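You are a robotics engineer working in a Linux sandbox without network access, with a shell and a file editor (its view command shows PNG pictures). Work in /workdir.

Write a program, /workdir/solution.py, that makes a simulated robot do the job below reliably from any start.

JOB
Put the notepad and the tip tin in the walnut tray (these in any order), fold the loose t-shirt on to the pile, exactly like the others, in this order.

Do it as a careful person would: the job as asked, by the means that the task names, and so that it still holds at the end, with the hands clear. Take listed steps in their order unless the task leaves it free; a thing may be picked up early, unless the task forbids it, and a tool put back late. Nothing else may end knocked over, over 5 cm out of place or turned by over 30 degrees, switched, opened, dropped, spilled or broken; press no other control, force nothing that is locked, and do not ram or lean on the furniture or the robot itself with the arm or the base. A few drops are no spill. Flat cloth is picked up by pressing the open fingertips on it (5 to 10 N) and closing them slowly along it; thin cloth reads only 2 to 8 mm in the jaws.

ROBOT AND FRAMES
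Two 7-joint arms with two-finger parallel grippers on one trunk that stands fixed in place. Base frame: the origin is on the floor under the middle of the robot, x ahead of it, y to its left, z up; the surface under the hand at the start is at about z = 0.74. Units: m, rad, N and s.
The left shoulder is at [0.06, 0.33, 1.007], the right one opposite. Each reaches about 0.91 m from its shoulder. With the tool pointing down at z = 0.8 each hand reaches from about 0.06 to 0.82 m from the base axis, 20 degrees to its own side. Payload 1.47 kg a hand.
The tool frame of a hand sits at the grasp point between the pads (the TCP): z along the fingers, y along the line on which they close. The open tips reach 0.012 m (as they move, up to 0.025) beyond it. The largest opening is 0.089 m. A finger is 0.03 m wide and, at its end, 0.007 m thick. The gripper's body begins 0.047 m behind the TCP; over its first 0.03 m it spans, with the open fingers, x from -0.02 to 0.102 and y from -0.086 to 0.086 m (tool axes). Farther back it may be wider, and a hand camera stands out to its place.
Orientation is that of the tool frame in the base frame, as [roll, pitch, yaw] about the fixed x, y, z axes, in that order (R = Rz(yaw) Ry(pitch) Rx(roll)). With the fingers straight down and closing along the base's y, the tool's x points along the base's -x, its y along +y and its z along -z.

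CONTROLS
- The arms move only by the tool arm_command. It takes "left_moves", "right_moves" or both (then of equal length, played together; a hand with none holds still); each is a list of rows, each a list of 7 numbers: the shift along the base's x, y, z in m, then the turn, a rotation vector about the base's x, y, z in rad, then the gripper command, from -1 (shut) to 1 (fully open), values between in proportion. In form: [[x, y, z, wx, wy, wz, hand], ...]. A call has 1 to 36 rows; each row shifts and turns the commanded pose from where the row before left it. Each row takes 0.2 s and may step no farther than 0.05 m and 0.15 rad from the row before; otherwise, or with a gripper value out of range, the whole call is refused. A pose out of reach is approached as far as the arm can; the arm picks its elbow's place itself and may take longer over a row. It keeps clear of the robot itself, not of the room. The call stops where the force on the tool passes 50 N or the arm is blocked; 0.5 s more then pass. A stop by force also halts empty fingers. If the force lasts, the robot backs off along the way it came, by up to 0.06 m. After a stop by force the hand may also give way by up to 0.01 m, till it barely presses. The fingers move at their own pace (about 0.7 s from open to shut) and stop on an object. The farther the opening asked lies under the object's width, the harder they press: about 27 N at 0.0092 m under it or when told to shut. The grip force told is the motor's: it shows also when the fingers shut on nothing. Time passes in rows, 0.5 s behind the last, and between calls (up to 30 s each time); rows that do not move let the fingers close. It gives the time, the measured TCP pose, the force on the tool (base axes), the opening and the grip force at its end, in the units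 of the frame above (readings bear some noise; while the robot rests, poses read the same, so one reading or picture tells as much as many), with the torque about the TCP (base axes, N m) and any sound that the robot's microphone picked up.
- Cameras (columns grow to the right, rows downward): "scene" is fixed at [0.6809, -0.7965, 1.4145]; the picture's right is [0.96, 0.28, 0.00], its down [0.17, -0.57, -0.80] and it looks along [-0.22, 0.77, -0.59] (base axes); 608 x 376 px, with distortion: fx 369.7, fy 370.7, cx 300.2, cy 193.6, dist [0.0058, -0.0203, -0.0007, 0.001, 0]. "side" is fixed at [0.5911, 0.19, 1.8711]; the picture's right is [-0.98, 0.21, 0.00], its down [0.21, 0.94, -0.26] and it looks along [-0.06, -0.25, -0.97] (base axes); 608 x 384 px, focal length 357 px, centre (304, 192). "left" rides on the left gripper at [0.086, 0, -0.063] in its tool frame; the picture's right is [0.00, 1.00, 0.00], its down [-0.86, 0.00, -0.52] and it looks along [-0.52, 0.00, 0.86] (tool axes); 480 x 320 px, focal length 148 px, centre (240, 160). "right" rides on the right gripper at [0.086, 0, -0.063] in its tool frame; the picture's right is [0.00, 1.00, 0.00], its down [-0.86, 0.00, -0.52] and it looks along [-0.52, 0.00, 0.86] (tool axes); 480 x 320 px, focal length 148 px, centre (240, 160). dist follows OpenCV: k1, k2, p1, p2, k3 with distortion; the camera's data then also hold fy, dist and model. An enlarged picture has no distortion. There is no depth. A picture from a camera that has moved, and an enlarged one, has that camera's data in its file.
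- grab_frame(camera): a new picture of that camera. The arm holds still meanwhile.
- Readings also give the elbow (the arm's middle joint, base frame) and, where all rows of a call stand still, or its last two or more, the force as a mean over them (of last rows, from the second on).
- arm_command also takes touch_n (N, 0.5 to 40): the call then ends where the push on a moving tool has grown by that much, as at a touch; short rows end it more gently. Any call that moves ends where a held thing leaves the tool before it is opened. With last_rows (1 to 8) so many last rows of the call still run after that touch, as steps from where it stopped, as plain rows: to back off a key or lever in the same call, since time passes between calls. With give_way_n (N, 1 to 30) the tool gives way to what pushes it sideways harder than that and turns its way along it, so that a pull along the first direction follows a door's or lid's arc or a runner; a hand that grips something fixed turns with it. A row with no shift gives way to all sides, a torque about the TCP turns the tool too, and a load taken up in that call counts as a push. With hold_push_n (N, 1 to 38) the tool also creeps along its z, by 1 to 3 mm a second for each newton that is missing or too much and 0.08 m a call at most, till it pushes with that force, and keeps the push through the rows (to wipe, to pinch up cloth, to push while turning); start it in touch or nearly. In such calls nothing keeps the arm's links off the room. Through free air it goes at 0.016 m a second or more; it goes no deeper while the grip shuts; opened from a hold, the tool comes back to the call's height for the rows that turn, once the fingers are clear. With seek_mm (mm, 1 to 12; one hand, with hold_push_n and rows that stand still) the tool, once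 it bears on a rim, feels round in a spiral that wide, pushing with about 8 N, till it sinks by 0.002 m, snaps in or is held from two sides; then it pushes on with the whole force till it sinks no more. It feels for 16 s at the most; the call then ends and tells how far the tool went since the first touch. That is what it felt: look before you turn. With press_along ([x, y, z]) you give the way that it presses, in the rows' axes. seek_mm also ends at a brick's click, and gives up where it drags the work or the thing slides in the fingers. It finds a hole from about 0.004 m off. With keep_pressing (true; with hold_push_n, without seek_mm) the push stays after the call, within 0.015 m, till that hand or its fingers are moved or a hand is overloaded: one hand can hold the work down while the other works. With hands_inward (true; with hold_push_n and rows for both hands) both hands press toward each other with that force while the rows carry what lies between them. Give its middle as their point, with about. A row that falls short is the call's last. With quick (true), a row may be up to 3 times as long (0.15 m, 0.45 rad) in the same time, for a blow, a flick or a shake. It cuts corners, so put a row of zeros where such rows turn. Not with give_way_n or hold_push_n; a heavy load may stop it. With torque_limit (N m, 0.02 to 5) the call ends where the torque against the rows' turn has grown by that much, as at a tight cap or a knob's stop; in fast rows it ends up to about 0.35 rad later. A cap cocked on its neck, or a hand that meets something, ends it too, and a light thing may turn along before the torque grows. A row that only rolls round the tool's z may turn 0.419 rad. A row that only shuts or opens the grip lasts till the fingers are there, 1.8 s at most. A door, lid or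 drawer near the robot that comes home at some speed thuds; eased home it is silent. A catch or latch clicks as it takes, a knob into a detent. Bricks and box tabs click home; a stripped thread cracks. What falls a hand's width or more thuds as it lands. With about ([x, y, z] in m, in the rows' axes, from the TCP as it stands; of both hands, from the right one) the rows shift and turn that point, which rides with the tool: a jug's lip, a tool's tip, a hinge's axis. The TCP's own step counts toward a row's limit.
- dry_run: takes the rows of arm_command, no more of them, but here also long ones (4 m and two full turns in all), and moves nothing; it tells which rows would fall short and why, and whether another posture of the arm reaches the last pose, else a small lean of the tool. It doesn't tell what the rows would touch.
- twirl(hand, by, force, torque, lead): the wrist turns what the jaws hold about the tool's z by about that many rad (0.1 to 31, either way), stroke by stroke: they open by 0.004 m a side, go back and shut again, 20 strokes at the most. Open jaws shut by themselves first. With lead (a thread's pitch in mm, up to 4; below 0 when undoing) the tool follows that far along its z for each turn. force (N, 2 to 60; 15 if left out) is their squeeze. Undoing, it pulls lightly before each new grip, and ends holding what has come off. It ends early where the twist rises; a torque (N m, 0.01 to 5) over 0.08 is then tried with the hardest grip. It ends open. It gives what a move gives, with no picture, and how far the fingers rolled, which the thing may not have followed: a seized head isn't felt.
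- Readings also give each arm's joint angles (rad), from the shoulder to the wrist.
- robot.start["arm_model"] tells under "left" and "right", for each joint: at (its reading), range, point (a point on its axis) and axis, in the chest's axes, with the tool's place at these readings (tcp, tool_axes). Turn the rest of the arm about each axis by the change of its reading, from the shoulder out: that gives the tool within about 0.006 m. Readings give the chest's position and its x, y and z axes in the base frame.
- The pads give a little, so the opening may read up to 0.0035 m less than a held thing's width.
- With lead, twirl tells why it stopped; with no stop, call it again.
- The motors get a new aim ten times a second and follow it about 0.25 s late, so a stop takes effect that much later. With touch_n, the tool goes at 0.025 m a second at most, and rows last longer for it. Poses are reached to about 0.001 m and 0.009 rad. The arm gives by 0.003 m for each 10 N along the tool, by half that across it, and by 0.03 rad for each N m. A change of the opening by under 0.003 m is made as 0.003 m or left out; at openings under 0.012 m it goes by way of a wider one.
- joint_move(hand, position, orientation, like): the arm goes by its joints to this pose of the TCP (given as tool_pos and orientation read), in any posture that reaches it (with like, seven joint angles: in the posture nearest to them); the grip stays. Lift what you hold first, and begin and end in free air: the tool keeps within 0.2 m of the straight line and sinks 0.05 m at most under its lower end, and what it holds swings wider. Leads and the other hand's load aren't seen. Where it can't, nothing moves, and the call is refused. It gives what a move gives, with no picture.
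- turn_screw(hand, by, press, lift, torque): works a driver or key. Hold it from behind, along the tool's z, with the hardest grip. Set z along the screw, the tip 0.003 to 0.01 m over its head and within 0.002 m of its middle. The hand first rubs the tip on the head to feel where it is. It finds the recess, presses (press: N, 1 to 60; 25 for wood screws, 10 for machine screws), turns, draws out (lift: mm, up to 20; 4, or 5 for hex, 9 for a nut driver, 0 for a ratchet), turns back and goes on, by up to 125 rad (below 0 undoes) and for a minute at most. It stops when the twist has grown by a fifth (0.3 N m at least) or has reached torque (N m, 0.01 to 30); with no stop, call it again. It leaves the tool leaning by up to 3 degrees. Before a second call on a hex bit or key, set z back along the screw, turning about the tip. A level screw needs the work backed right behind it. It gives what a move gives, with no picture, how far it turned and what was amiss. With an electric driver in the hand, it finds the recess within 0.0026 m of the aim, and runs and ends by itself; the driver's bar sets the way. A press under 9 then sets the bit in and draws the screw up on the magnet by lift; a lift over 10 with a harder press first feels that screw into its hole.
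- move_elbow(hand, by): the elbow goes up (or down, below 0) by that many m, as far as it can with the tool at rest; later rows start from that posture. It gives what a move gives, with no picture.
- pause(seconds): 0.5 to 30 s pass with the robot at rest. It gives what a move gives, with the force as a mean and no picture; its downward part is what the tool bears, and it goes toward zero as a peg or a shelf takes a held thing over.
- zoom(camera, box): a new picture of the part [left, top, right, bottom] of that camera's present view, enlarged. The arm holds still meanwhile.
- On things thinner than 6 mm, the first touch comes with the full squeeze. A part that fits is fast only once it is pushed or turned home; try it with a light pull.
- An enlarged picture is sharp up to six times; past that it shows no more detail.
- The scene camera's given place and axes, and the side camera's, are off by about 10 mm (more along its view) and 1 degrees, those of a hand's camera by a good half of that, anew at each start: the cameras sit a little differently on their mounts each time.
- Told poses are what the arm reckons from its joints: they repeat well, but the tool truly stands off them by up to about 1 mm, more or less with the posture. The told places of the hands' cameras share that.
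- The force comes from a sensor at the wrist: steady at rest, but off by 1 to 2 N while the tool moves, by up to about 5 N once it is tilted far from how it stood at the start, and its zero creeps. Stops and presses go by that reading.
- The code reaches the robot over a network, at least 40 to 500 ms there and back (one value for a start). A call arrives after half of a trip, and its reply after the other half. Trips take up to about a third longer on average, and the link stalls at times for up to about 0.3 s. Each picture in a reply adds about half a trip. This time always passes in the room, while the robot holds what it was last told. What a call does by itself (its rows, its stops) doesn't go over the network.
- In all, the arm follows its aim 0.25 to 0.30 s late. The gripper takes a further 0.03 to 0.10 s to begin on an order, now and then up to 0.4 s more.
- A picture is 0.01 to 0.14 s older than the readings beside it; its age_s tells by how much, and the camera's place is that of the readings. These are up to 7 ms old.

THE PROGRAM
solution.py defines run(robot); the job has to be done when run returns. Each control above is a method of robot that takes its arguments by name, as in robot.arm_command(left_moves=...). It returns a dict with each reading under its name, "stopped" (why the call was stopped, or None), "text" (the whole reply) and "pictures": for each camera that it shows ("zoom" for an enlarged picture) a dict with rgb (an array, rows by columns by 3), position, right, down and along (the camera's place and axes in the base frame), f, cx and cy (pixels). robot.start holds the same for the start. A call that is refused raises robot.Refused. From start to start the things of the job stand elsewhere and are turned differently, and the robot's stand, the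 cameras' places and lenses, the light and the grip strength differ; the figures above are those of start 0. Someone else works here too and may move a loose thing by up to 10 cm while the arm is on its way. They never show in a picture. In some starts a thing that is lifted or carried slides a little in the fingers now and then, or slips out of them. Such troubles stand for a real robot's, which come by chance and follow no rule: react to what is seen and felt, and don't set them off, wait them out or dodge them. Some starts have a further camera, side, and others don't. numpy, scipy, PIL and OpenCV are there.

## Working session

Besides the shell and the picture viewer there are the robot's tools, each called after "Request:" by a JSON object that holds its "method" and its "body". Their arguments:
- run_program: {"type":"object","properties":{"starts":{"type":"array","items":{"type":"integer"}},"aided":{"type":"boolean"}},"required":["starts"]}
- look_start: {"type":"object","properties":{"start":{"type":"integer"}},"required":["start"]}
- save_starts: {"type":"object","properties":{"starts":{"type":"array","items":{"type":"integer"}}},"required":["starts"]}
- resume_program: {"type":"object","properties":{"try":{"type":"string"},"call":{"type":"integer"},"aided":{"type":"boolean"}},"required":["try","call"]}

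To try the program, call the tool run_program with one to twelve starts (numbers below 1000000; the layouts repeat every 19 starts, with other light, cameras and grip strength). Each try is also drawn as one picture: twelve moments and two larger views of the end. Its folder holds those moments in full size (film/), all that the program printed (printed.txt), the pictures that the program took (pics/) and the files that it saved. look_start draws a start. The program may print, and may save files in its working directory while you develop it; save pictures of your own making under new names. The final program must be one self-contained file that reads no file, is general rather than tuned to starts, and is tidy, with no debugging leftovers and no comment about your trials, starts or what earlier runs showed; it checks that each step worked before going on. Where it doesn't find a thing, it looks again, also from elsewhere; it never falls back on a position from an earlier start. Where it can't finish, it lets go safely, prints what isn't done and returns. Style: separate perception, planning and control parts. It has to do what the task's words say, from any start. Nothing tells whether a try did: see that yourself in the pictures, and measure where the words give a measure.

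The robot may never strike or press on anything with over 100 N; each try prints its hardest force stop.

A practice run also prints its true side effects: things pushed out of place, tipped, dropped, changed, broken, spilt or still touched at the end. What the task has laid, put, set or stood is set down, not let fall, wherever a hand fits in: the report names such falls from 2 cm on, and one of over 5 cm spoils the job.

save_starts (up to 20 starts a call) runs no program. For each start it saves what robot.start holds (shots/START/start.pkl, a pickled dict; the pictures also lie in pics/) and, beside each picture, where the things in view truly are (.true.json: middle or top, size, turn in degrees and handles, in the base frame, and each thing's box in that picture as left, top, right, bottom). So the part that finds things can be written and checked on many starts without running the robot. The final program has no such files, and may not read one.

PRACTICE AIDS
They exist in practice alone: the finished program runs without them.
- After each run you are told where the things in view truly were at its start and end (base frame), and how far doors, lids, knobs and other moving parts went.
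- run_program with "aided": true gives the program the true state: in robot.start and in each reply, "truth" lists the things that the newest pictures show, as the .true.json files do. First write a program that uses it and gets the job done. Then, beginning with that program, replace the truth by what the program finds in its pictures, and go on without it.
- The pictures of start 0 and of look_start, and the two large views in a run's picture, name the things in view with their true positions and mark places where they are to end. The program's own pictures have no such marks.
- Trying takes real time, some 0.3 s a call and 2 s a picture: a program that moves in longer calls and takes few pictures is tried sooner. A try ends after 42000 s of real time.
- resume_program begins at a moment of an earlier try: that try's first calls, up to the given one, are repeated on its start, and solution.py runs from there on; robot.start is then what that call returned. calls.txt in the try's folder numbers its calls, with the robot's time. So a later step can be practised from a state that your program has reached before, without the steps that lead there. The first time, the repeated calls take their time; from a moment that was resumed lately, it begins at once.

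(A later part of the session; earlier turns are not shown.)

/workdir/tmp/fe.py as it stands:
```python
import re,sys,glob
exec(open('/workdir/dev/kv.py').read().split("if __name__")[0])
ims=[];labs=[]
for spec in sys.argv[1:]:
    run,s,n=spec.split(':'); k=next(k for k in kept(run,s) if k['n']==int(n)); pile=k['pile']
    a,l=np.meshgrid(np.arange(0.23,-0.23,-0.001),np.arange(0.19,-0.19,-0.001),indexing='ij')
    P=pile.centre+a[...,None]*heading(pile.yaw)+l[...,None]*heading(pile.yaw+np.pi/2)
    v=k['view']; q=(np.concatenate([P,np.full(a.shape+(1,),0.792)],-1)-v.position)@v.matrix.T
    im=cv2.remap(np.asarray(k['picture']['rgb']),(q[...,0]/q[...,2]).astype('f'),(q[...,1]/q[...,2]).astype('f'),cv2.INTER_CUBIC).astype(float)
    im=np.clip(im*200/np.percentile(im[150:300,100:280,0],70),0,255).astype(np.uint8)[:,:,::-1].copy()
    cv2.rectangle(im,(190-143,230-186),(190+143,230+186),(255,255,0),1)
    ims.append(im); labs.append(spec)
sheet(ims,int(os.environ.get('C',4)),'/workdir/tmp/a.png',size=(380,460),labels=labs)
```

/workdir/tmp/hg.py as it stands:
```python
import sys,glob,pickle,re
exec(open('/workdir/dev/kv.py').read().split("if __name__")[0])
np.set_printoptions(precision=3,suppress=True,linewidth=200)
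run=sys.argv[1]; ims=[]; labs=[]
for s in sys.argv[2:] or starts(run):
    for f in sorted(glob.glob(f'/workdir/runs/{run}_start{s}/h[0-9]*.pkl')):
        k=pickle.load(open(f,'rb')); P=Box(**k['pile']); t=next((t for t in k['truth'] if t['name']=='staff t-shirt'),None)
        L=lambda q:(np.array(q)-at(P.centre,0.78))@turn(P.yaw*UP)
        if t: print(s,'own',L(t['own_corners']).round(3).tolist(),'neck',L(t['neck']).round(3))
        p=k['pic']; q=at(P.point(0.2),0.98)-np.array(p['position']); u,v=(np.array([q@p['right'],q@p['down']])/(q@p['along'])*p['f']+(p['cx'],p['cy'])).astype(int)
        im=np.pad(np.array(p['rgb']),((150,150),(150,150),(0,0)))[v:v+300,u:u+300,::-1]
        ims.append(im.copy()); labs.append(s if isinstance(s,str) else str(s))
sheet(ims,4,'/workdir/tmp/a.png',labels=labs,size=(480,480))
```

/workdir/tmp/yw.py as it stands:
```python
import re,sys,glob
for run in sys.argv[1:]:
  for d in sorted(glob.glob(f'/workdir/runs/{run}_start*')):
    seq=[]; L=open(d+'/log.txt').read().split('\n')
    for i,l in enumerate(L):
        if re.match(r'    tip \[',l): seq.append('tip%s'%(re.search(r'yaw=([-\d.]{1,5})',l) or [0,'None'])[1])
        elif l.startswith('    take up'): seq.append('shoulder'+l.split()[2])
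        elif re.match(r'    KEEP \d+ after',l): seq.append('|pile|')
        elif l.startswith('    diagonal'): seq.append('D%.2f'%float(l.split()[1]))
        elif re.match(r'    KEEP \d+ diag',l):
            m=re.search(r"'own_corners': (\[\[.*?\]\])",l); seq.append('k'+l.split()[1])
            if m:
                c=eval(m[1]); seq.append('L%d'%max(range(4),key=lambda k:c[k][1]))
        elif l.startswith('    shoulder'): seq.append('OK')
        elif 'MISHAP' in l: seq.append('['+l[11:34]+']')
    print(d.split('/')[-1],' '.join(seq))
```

```bash
cd /workdir; python3 tmp/yw.py 029 | cut -c1-300; python3 tmp/cp2.py 029 | cut -c1-250; python3 tmp/fo.py 029 after | cut -c1-300; grep -H "VARIANT" runs/029_start*/log.txt | sed 's/runs.029_//; s/.log.txt://' | tr -s ' ' | paste - - ; python3 dev/kv.py 029 see,diag
```

```text
029_start76 tip1.419 D0.73 k6 L1 OK |pile|
029_start77 tip1.297 D0.68 k6 L1 D0.70 k10 L1 OK |pile|
029_start78 tip1.028 D0.73 k6 L1 OK |pile| tip-0.91 D0.79 k20 L1 OK |pile|
029_start79 tip1.146 D0.74 k6 L1 OK |pile|
029_start81 tip0.642 D0.75 k6 L1 OK |pile| tip-1.36 D0.71 k20 L1 OK [it does not lie flat]
029_start83 tip1.150 D0.70 k6 L1 OK [it does not lie flat] shoulder-1 tip-1.11 D0.76 k15 L1 OK |pile|
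029_start84 tip1.211 D0.71 k6 L1 D0.78 k10 L1 OK |pile|
029_start86 tip1.165 D0.72 k6 L1 OK [it does not lie flat] shoulder-1 tip-1.09 D0.80 k15 L1 OK |pile|
029_start89 tip0.652 D0.75 k6 L1 OK |pile|
029_start90 tip1.142 [the cloth is out of rea] tip-0.49 tip-1.43 D0.76 k13 L1 D0.79 k17 L1 OK [a move ended early (sto]
029_start92 tip1.049 D0.72 k6 L1 OK |pile| tip-0.71 D0.78 k20 L1 OK [it does not lie flat]
029_start93 tip0.898 D0.74 k6 L1 OK [it does not lie flat] shoulder-1 tip-1.13 D0.75 k15 L1 OK [it does not lie flat]
029 76 11 lean ['-0.3', '0.3'] L 8.1>7.8(8s z28>32) | R 8.5>8.5(8s z29>32) | turn -0.05 logo [-0.005  0.001] pl  12 w 0.306
029 77 15 lean ['-0.3', '0.25'] L 7.9>6.0(8s z34>31) | R 7.9>6.7(8s z32>32) | turn -0.01 logo [-0.016 -0.009] pl  16 w 0.315
029 78 11 lean ['-0.3', '0.25'] L 6.7>6.7(8s z28>32) | R 8.8>8.4(8s z25>31) | turn -0.03 logo [-0.012 -0.006] pl  26 w 0.291
029 78 25 lean ['-0.3', '0.25'] L 7.1>6.3(8s z33>31) | R 8.4>7.1(8s z29>31) | turn -0.04 logo [-0.025 -0.017] pl  21 w 0.305
029 79 11 lean ['-0.3', '0.25'] L 8.4>7.2(8s z30>32) | R 7.2>6.7(8s z29>31) | turn -0.05 logo [-0.02  -0.003] pl  21 w 0.300
029 81 11 lean ['-0.3', '0.25'] L 8.8>8.1(8s z28>31) | R 7.2>7.2(8s z26>32) | turn -0.09 logo [-0.019 -0.006] pl  22 w 0.276
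029 83 20 lean ['-0.3', '0.3999'] L 7.6>4.0(8s z31>32) 8.8>8.0(4s z33>32) | R 8.4>6.4(8s z30>32) 8.4>7.6(4s z34>32) | turn -0.01 logo [-0.015 -0.012] pl  25 w 0.298
029 84 15 lean ['-0.3', '0.5499'] L 6.8>6.5(3s z27>32) | R 8.5>7.5(3s z30>33) | turn -0.02 logo [-0.02  -0.012] pl  14 w 0.318
029 86 20 lean ['-0.3', '0.25'] L 5.9>4.9(8s z32>32) 8.4>7.7(3s z33>31) | R 6.6>6.6(8s z32>31) 8.4>7.7(3s z32>31) | turn -0.06 logo [-0.024 -0.003] pl  13 w 0.290
029 89 11 lean ['-0.3', '0.25'] L 7.2>6.8(8s z28>32) | R 8.4>7.6(8s z27>31) | turn  0.06 logo [-0.015 -0.006] pl  36 w 0.295
029 92 11 lean ['-0.3', '0.25'] L 9.7>9.2(4s z29>31) | R 7.6>7.6(4s z26>32) | turn -0.04 logo [-0.019  0.002] pl  56 w 0.276
76:11 [-0.190 -0.155] [ 0.187  0.151] pk [ 0.187  0.069  0.176 -0.075] logo 1.00 [-0.005  0.001] -0.05 pl  12 | T [-0.182 -0.156] 0.139 neck [ 0.168  0.002] []
77:15 [-0.189 -0.145] [ 0.179  0.170] pk [ 0.179  0.063  0.169 -0.090] logo 0.98 [-0.016 -0.009] -0.01 pl  16 | T [-0.181 -0.149] 0.171 neck [ 0.160 -0.010] ['sticks out', 'is too wide']
78:11 [-0.193 -0.142] [ 0.175  0.149] pk [ 0.175  0.062  0.163 -0.091] logo 0.91 [-0.012 -0.006] -0.03 pl  26 | T [-0.180 -0.135] 0.149 neck [ 0.152 -0.011] ['is pleated']
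78:25 [-0.194 -0.149] [ 0.172  0.156] pk [ 0.172  0.045  0.163 -0.103] logo 0.98 [-0.025 -0.017] -0.04 pl  21 | T [-0.183 -0.151] 0.156 neck [ 0.155 -0.026] ['is off the middle', 'has its collar out of shape', 'is pleated']
79:11 [-0.191 -0.149] [ 0.176  0.150] pk [ 0.176  0.059  0.164 -0.089] logo 0.90 [-0.020 -0.003] -0.05 pl  21 | T [-0.180 -0.150] 0.138 neck [ 0.155 -0.013] ['is pleated']
81:11 [-0.194 -0.138] [ 0.179  0.138] pk [ 0.179  0.054  0.167 -0.096] logo 1.07 [-0.019 -0.006] -0.09 pl  22 | T [-0.184 -0.130] 0.130 neck [ 0.157 -0.019] ['is askew', 'has its collar out of shape', 'is pleated']
83:20 [-0.191 -0.145] [ 0.177  0.153] pk [ 0.177  0.050  0.169 -0.092] logo 0.95 [-0.015 -0.012] -0.01 pl  25 | T [-0.183 -0.149] 0.122 neck [ 0.161 -0.018] ['has its collar out of shape', 'is pleated']
84:15 [-0.191 -0.167] [ 0.175  0.151] pk [ 0.175  0.056  0.173 -0.090] logo 0.94 [-0.020 -0.012] -0.02 pl  14 | T [-0.186 -0.161] 0.141 neck [ 0.163 -0.017] ['sticks out', 'is too wide']
86:20 [-0.197 -0.147] [ 0.173  0.143] pk [ 0.173  0.059  0.162 -0.065] logo 0.98 [-0.024 -0.003] -0.06 pl  13 | T [-0.189 -0.147] 0.131 neck [ 0.152 -0.014] ['has its collar out of shape']
89:11 [-0.190 -0.143] [ 0.183  0.152] pk [ 0.178  0.073  0.183 -0.070] logo 1.00 [-0.015 -0.006]  0.06 pl  36 | T [-0.171 -0.141] 0.144 neck [ 0.174  0.003] ['is pleated']
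92:11 [-0.190 -0.135] [ 0.177  0.141] pk [ 0.177  0.061  0.168 -0.071] logo 0.64 [-0.019  0.002] -0.04 pl  56 | T [-0.179 -0.129] 0.131 neck [ 0.160  0.004] ['hides its print', 'is pleated']
start76 VARIANT 0 0.15 0.1 0.075 8.0 0	start76 VARIANT 0 0.135 0.05 0.055 14.0 0
start77 VARIANT 1 0.15 0.1 0.055 14.0 1	start77 VARIANT 1 0.135 0.05 0.075 8.0 1
start78 VARIANT 2 0.135 0.05 0.075 8.0 0	start78 VARIANT 2 0.15 0.1 0.055 14.0 0
start78 VARIANT 2 0.15 0.1 0.055 14.0 0	start79 VARIANT 3 0.135 0.05 0.055 14.0 1
start79 VARIANT 3 0.15 0.1 0.075 8.0 1	start81 VARIANT 5 0.15 0.1 0.075 8.0 1
start81 VARIANT 5 0.135 0.05 0.055 14.0 1	start83 VARIANT 7 0.15 0.1 0.055 14.0 0
start83 VARIANT 7 0.135 0.05 0.075 8.0 0	start84 VARIANT 8 0.135 0.05 0.075 8.0 1
start84 VARIANT 8 0.15 0.1 0.055 14.0 1	start86 VARIANT 10 0.135 0.05 0.055 14.0 0
start86 VARIANT 10 0.15 0.1 0.075 8.0 0	start89 VARIANT 13 0.15 0.1 0.075 8.0 0
start89 VARIANT 13 0.135 0.05 0.055 14.0 0	start90 VARIANT 14 0.15 0.1 0.055 14.0 1
start92 VARIANT 16 0.135 0.05 0.075 8.0 1	start92 VARIANT 16 0.15 0.1 0.055 14.0 1
start93 VARIANT 17 0.135 0.05 0.055 14.0 0	
```

```bash
cd /workdir; python3 tmp/fe.py 029:76:11 029:77:15 029:78:11 029:78:25 029:79:11 029:81:11 029:83:20 029:84:15 029:86:20 029:89:11 029:92:11; cp tmp/a.png tmp/b.png; python3 tmp/hg.py 029 | cut -c1-220; grep -H "gap" runs/029_start*/log.txt | sed 's/runs.029_//; s/.log.txt://' | cut -c1-200
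```

```text
76 own [[0.241, 0.059, 0.088], [0.249, -0.101, 0.056], [0.218, 0.0, 0.163], [0.262, -0.031, 0.109]] neck [0.263 0.003 0.045]
77 own [[0.254, 0.095, 0.079], [0.237, -0.051, 0.061], [0.241, 0.008, 0.151], [0.272, 0.011, 0.116]] neck [ 0.271 -0.008  0.066]
78 own [[0.216, 0.057, 0.084], [0.224, -0.075, 0.055], [0.201, -0.015, 0.172], [0.239, -0.033, 0.135]] neck [0.227 0.004 0.069]
78 own [[0.225, 0.052, 0.07], [0.22, -0.047, 0.057], [0.218, -0.022, 0.166], [0.246, -0.001, 0.122]] neck [ 0.247 -0.035  0.065]
79 own [[0.22, 0.039, 0.073], [0.197, -0.061, 0.055], [0.204, -0.015, 0.159], [0.238, -0.033, 0.133]] neck [ 0.23  -0.011  0.066]
81 own [[0.229, 0.037, 0.073], [0.241, -0.023, 0.056], [0.221, 0.008, 0.159], [0.265, -0.053, 0.134]] neck [ 0.265 -0.018  0.05 ]
83 own [[0.252, 0.083, 0.077], [0.236, -0.06, 0.045], [0.216, -0.02, 0.146], [0.249, -0.017, 0.122]] neck [ 0.254 -0.009  0.043]
84 own [[0.243, 0.08, 0.067], [0.258, -0.08, 0.067], [0.251, 0.001, 0.14], [0.272, -0.002, 0.134]] neck [ 0.276 -0.023  0.059]
86 own [[0.242, 0.046, 0.075], [0.236, -0.062, 0.049], [0.225, 0.026, 0.157], [0.256, -0.052, 0.137]] neck [ 0.253 -0.012  0.056]
89 own [[0.226, 0.06, 0.064], [0.238, -0.06, 0.057], [0.218, 0.016, 0.13], [0.259, -0.018, 0.128]] neck [0.262 0.004 0.031]
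92 own [[0.229, 0.04, 0.072], [0.228, -0.039, 0.063], [0.222, 0.008, 0.152], [0.265, -0.053, 0.138]] neck [0.263 0.004 0.059]
start76    gap 0.1513 hanging 0.3275 out [ 0.221 -0.005  0.386] [ 0.531 -0.384 -0.755] [ 0.547  0.361 -0.755]
start77    gap 0.1515 hanging 0.3374 out [ 0.21  -0.014  0.372] [ 0.926 -0.346  0.152] [0.975 0.167 0.149]
start78    gap 0.1355 hanging 0.3275 out [ 0.186 -0.007  0.362] [ 0.936 -0.324  0.138] [0.969 0.205 0.137]
start78    gap 0.1534 hanging 0.3374 out [ 0.186 -0.007  0.372] [ 0.936 -0.316  0.152] [0.969 0.198 0.149]
start79    gap 0.1342 hanging 0.3374 out [0.185 0.021 0.372] [ 0.974 -0.181  0.138] [0.928 0.347 0.137]
start81    gap 0.1499 hanging 0.3275 out [0.221 0.002 0.386] [ 0.543 -0.368 -0.755] [ 0.544  0.331 -0.771]
start83    gap 0.1541 hanging 0.3174 out [0.217 0.012 0.373] [ 0.705 -0.321 -0.633] [ 0.607  0.488 -0.628]
start84    gap 0.1455 hanging 0.3275 out [ 0.21  -0.001  0.367] [ 0.952 -0.302 -0.053] [ 0.849  0.522 -0.086]
start86    gap 0.1397 hanging 0.3174 out [0.213 0.002 0.367] [ 0.854 -0.309 -0.418] [ 0.861  0.277 -0.427]
start89    gap 0.1653 hanging 0.3275 out [0.218 0.015 0.385] [ 0.639 -0.324 -0.698] [ 0.601  0.362 -0.713]
start92    gap 0.1355 hanging 0.3275 out [0.213 0.016 0.379] [ 0.825 -0.261 -0.501] [ 0.793  0.332 -0.51 ]
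```

View /workdir/tmp/b.png

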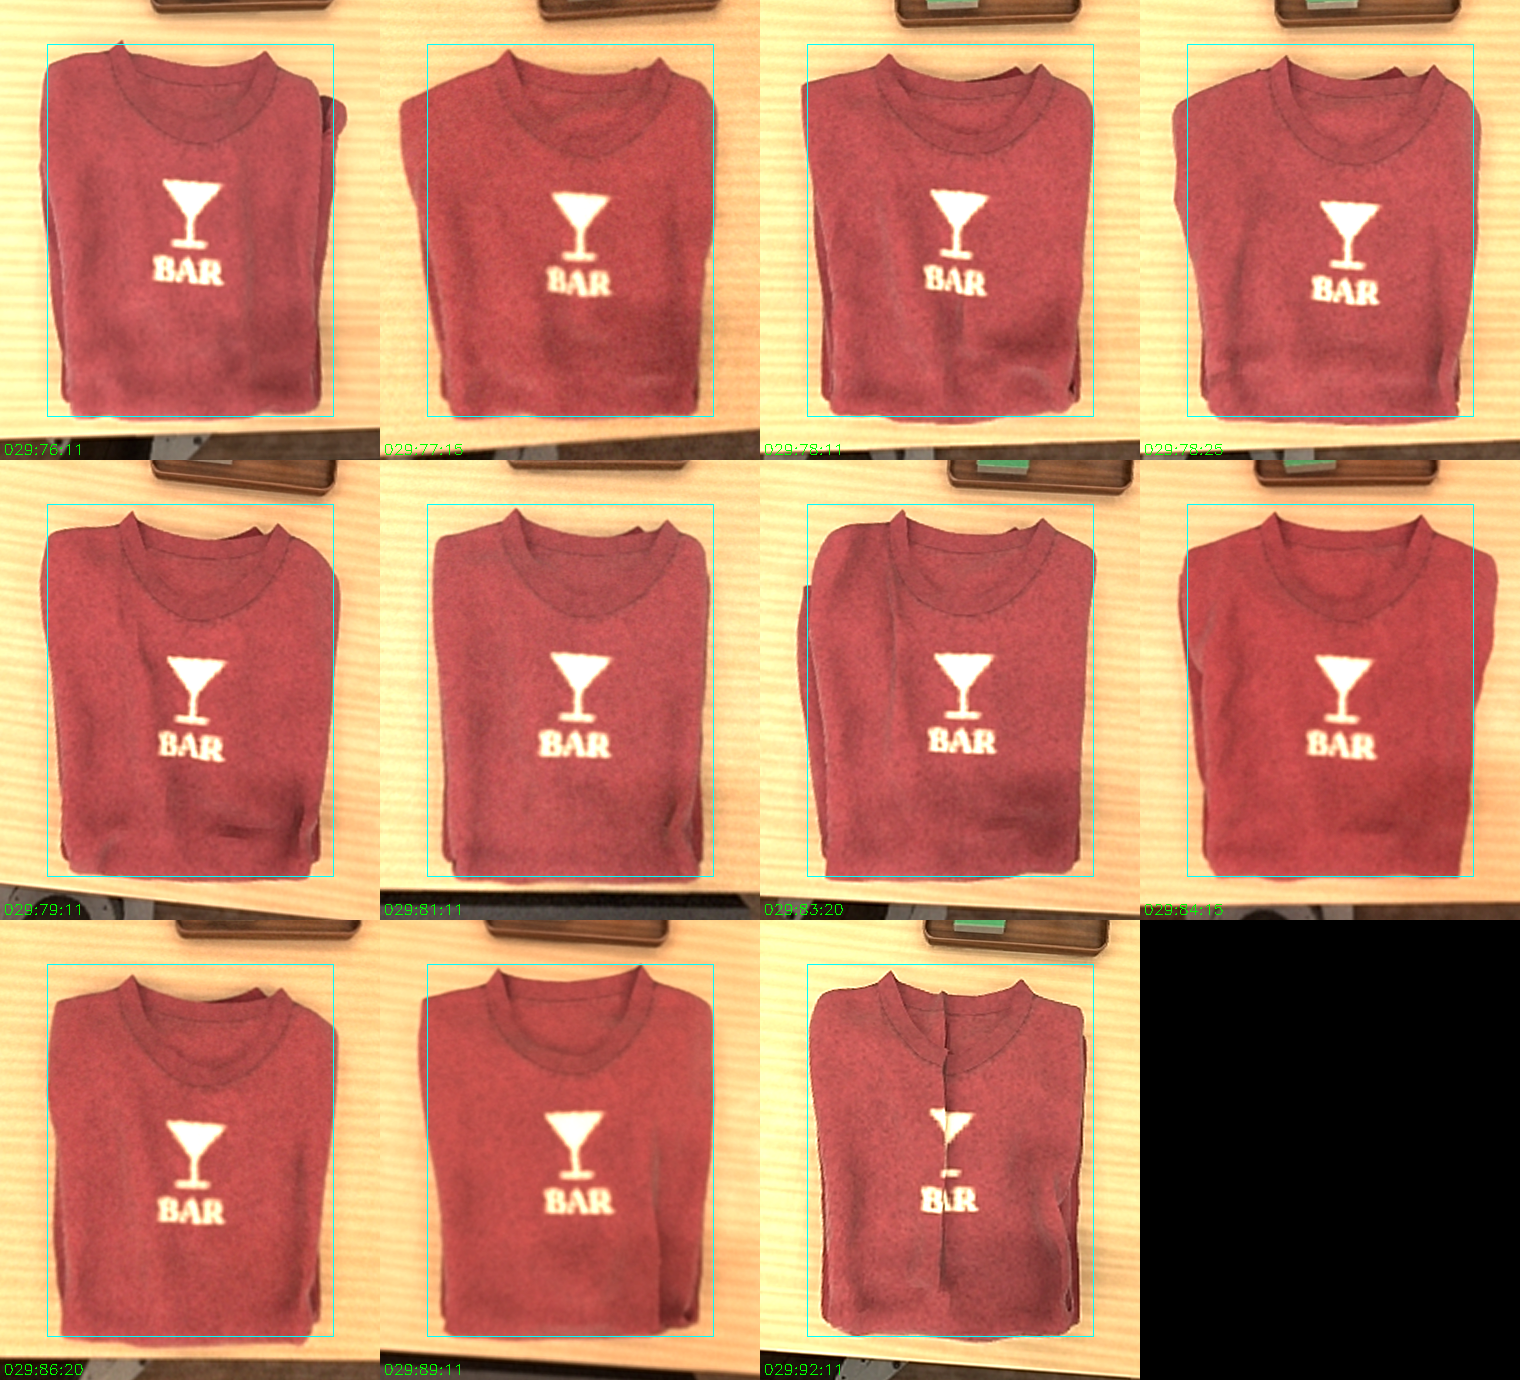

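View /workdir/tmp/a.png

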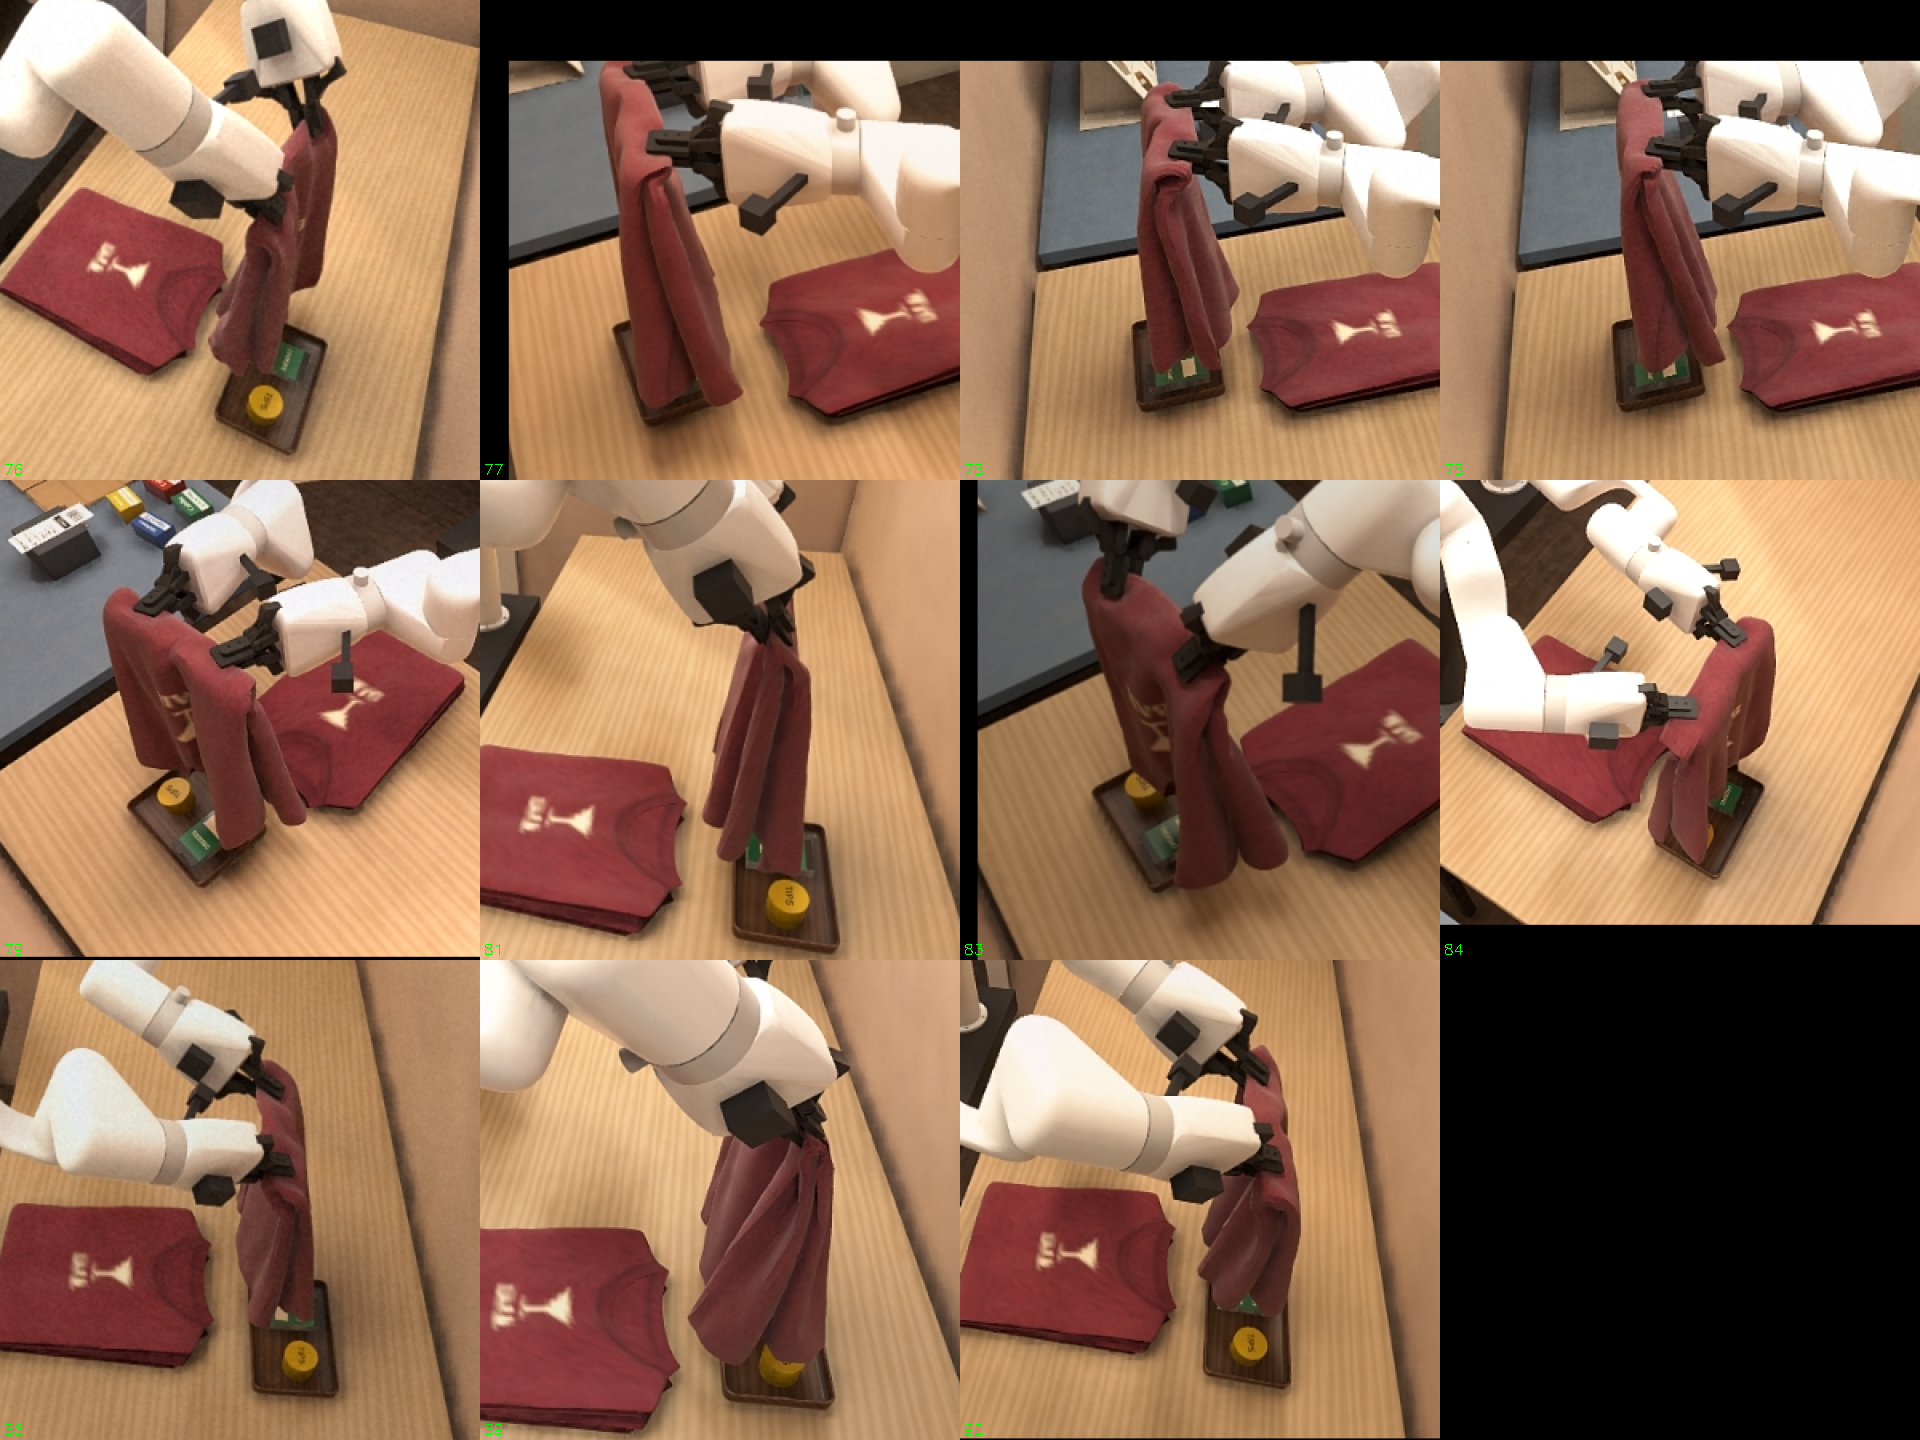

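```bash
cd /workdir; cat tmp/sv2.py; python3 tmp/sv2.py 029 | cut -c1-250; cp tmp/a.png tmp/b.png; python3 dev/kv.py 029 see,diag 76:7,8,9 78:7,8,9 83:6,7,8 86:6,7,8 93:6,7,8 89:7,8,9 81:20,21,7 92:20,21,7 93:15,16 90:13,17 77:6,10 84:6,10 79:7 77:11 84:11
```

```text
import sys,glob,pickle,re
exec(open('/workdir/dev/kv.py').read().split("if __name__")[0])
from util import ortho
run=sys.argv[1]; ims=[]; labs=[]
for s in sys.argv[2:] or starts(run):
    for f in sorted(glob.glob(f'/workdir/runs/{run}_start{s}/s[0-9]*.pkl'))[:2]:
        k=pickle.load(open(f,'rb')); P=Box(**k['pile']); t=next((t for t in k['truth'] if t['name']=='staff t-shirt'),None)
        F=np.array([heading(P.yaw),heading(P.yaw+np.pi/2)]).T; L=lambda q:((np.array(q)[...,:2]-P.centre)@F)
        if t: print(s,k['tag'].ljust(12),L(t['corners']).round(3).tolist(),'top',t['top_z'],'neck',L(t['neck']).round(3))
        p=k['pics'].get('side') or k['pics']['scene']; p={a:(np.array(b) if a in('position','right','down','along') else b) for a,b in p.items() if a!='dist'}
        ims.append(ortho(p,0.79,(P.centre[0]-0.22,P.centre[0]+0.24),(P.centre[1]-0.23,P.centre[1]+0.23),0.0013,False)); labs.append(f"{s} {k['tag']}")
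print(t); print([q for q in k['truth'] if 'folded' in q['name']][:3])
sheet(ims,5,'/workdir/tmp/a.png',labels=labs)
76 after        [[0.162, 0.139], [-0.182, 0.119], [-0.174, -0.125], [0.117, -0.156]] top 0.818 neck [0.168 0.002]
77 after        [[0.127, 0.171], [-0.181, 0.12], [-0.181, -0.115], [0.131, -0.149]] top 0.82 neck [ 0.16 -0.01]
78 after        [[0.143, 0.149], [-0.18, 0.115], [-0.168, -0.121], [0.139, -0.135]] top 0.824 neck [ 0.152 -0.011]
78 after        [[0.125, 0.156], [-0.175, 0.123], [-0.183, -0.127], [0.128, -0.151]] top 0.823 neck [ 0.155 -0.026]
79 after        [[0.123, -0.15], [0.15, 0.138], [-0.174, 0.118], [-0.18, -0.116]] top 0.822 neck [ 0.155 -0.013]
81 after        [[0.147, -0.13], [0.153, 0.13], [-0.178, 0.115], [-0.184, -0.118]] top 0.816 neck [ 0.157 -0.019]
83 after        [[0.137, -0.149], [0.148, 0.116], [-0.183, 0.122], [-0.177, -0.116]] top 0.823 neck [ 0.161 -0.018]
84 after        [[0.133, -0.161], [0.139, 0.141], [-0.185, 0.114], [-0.186, -0.125]] top 0.825 neck [ 0.163 -0.017]
86 after        [[0.147, 0.131], [-0.18, 0.13], [-0.189, -0.11], [0.126, -0.147]] top 0.815 neck [ 0.152 -0.014]
89 after        [[0.146, -0.141], [0.146, 0.144], [-0.171, 0.122], [-0.161, -0.124]] top 0.823 neck [0.174 0.003]
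92 after        [[0.141, -0.129], [0.152, 0.131], [-0.179, 0.112], [-0.171, -0.122]] top 0.822 neck [0.16  0.004]
{'name': 'staff t-shirt', 'centre': [0.448, -0.288, 0.793], 'corners': [[0.62, -0.406, 0.797], [0.612, -0.146, 0.797], [0.284, -0.189, 0.797], [0.309, -0.422, 0.792]], 'top_z': 0.822, 'own_corners': [[0.586, -0.231, 0.789], [0.6, -0.325, 0.785], [0.5
[{'name': 'folded red t-shirt', 'centre': [0.462, -0.286, 0.769], 'size': [0.286, 0.372, 0.02], 'yaw': -86.0, 'tilt': 0, 'foot_top_z': [0.76, 0.779]}, {'name': 'folded red t-shirt', 'centre': [0.467, -0.29, 0.749], 'size': [0.286, 0.372, 0.02], 'yaw'
```

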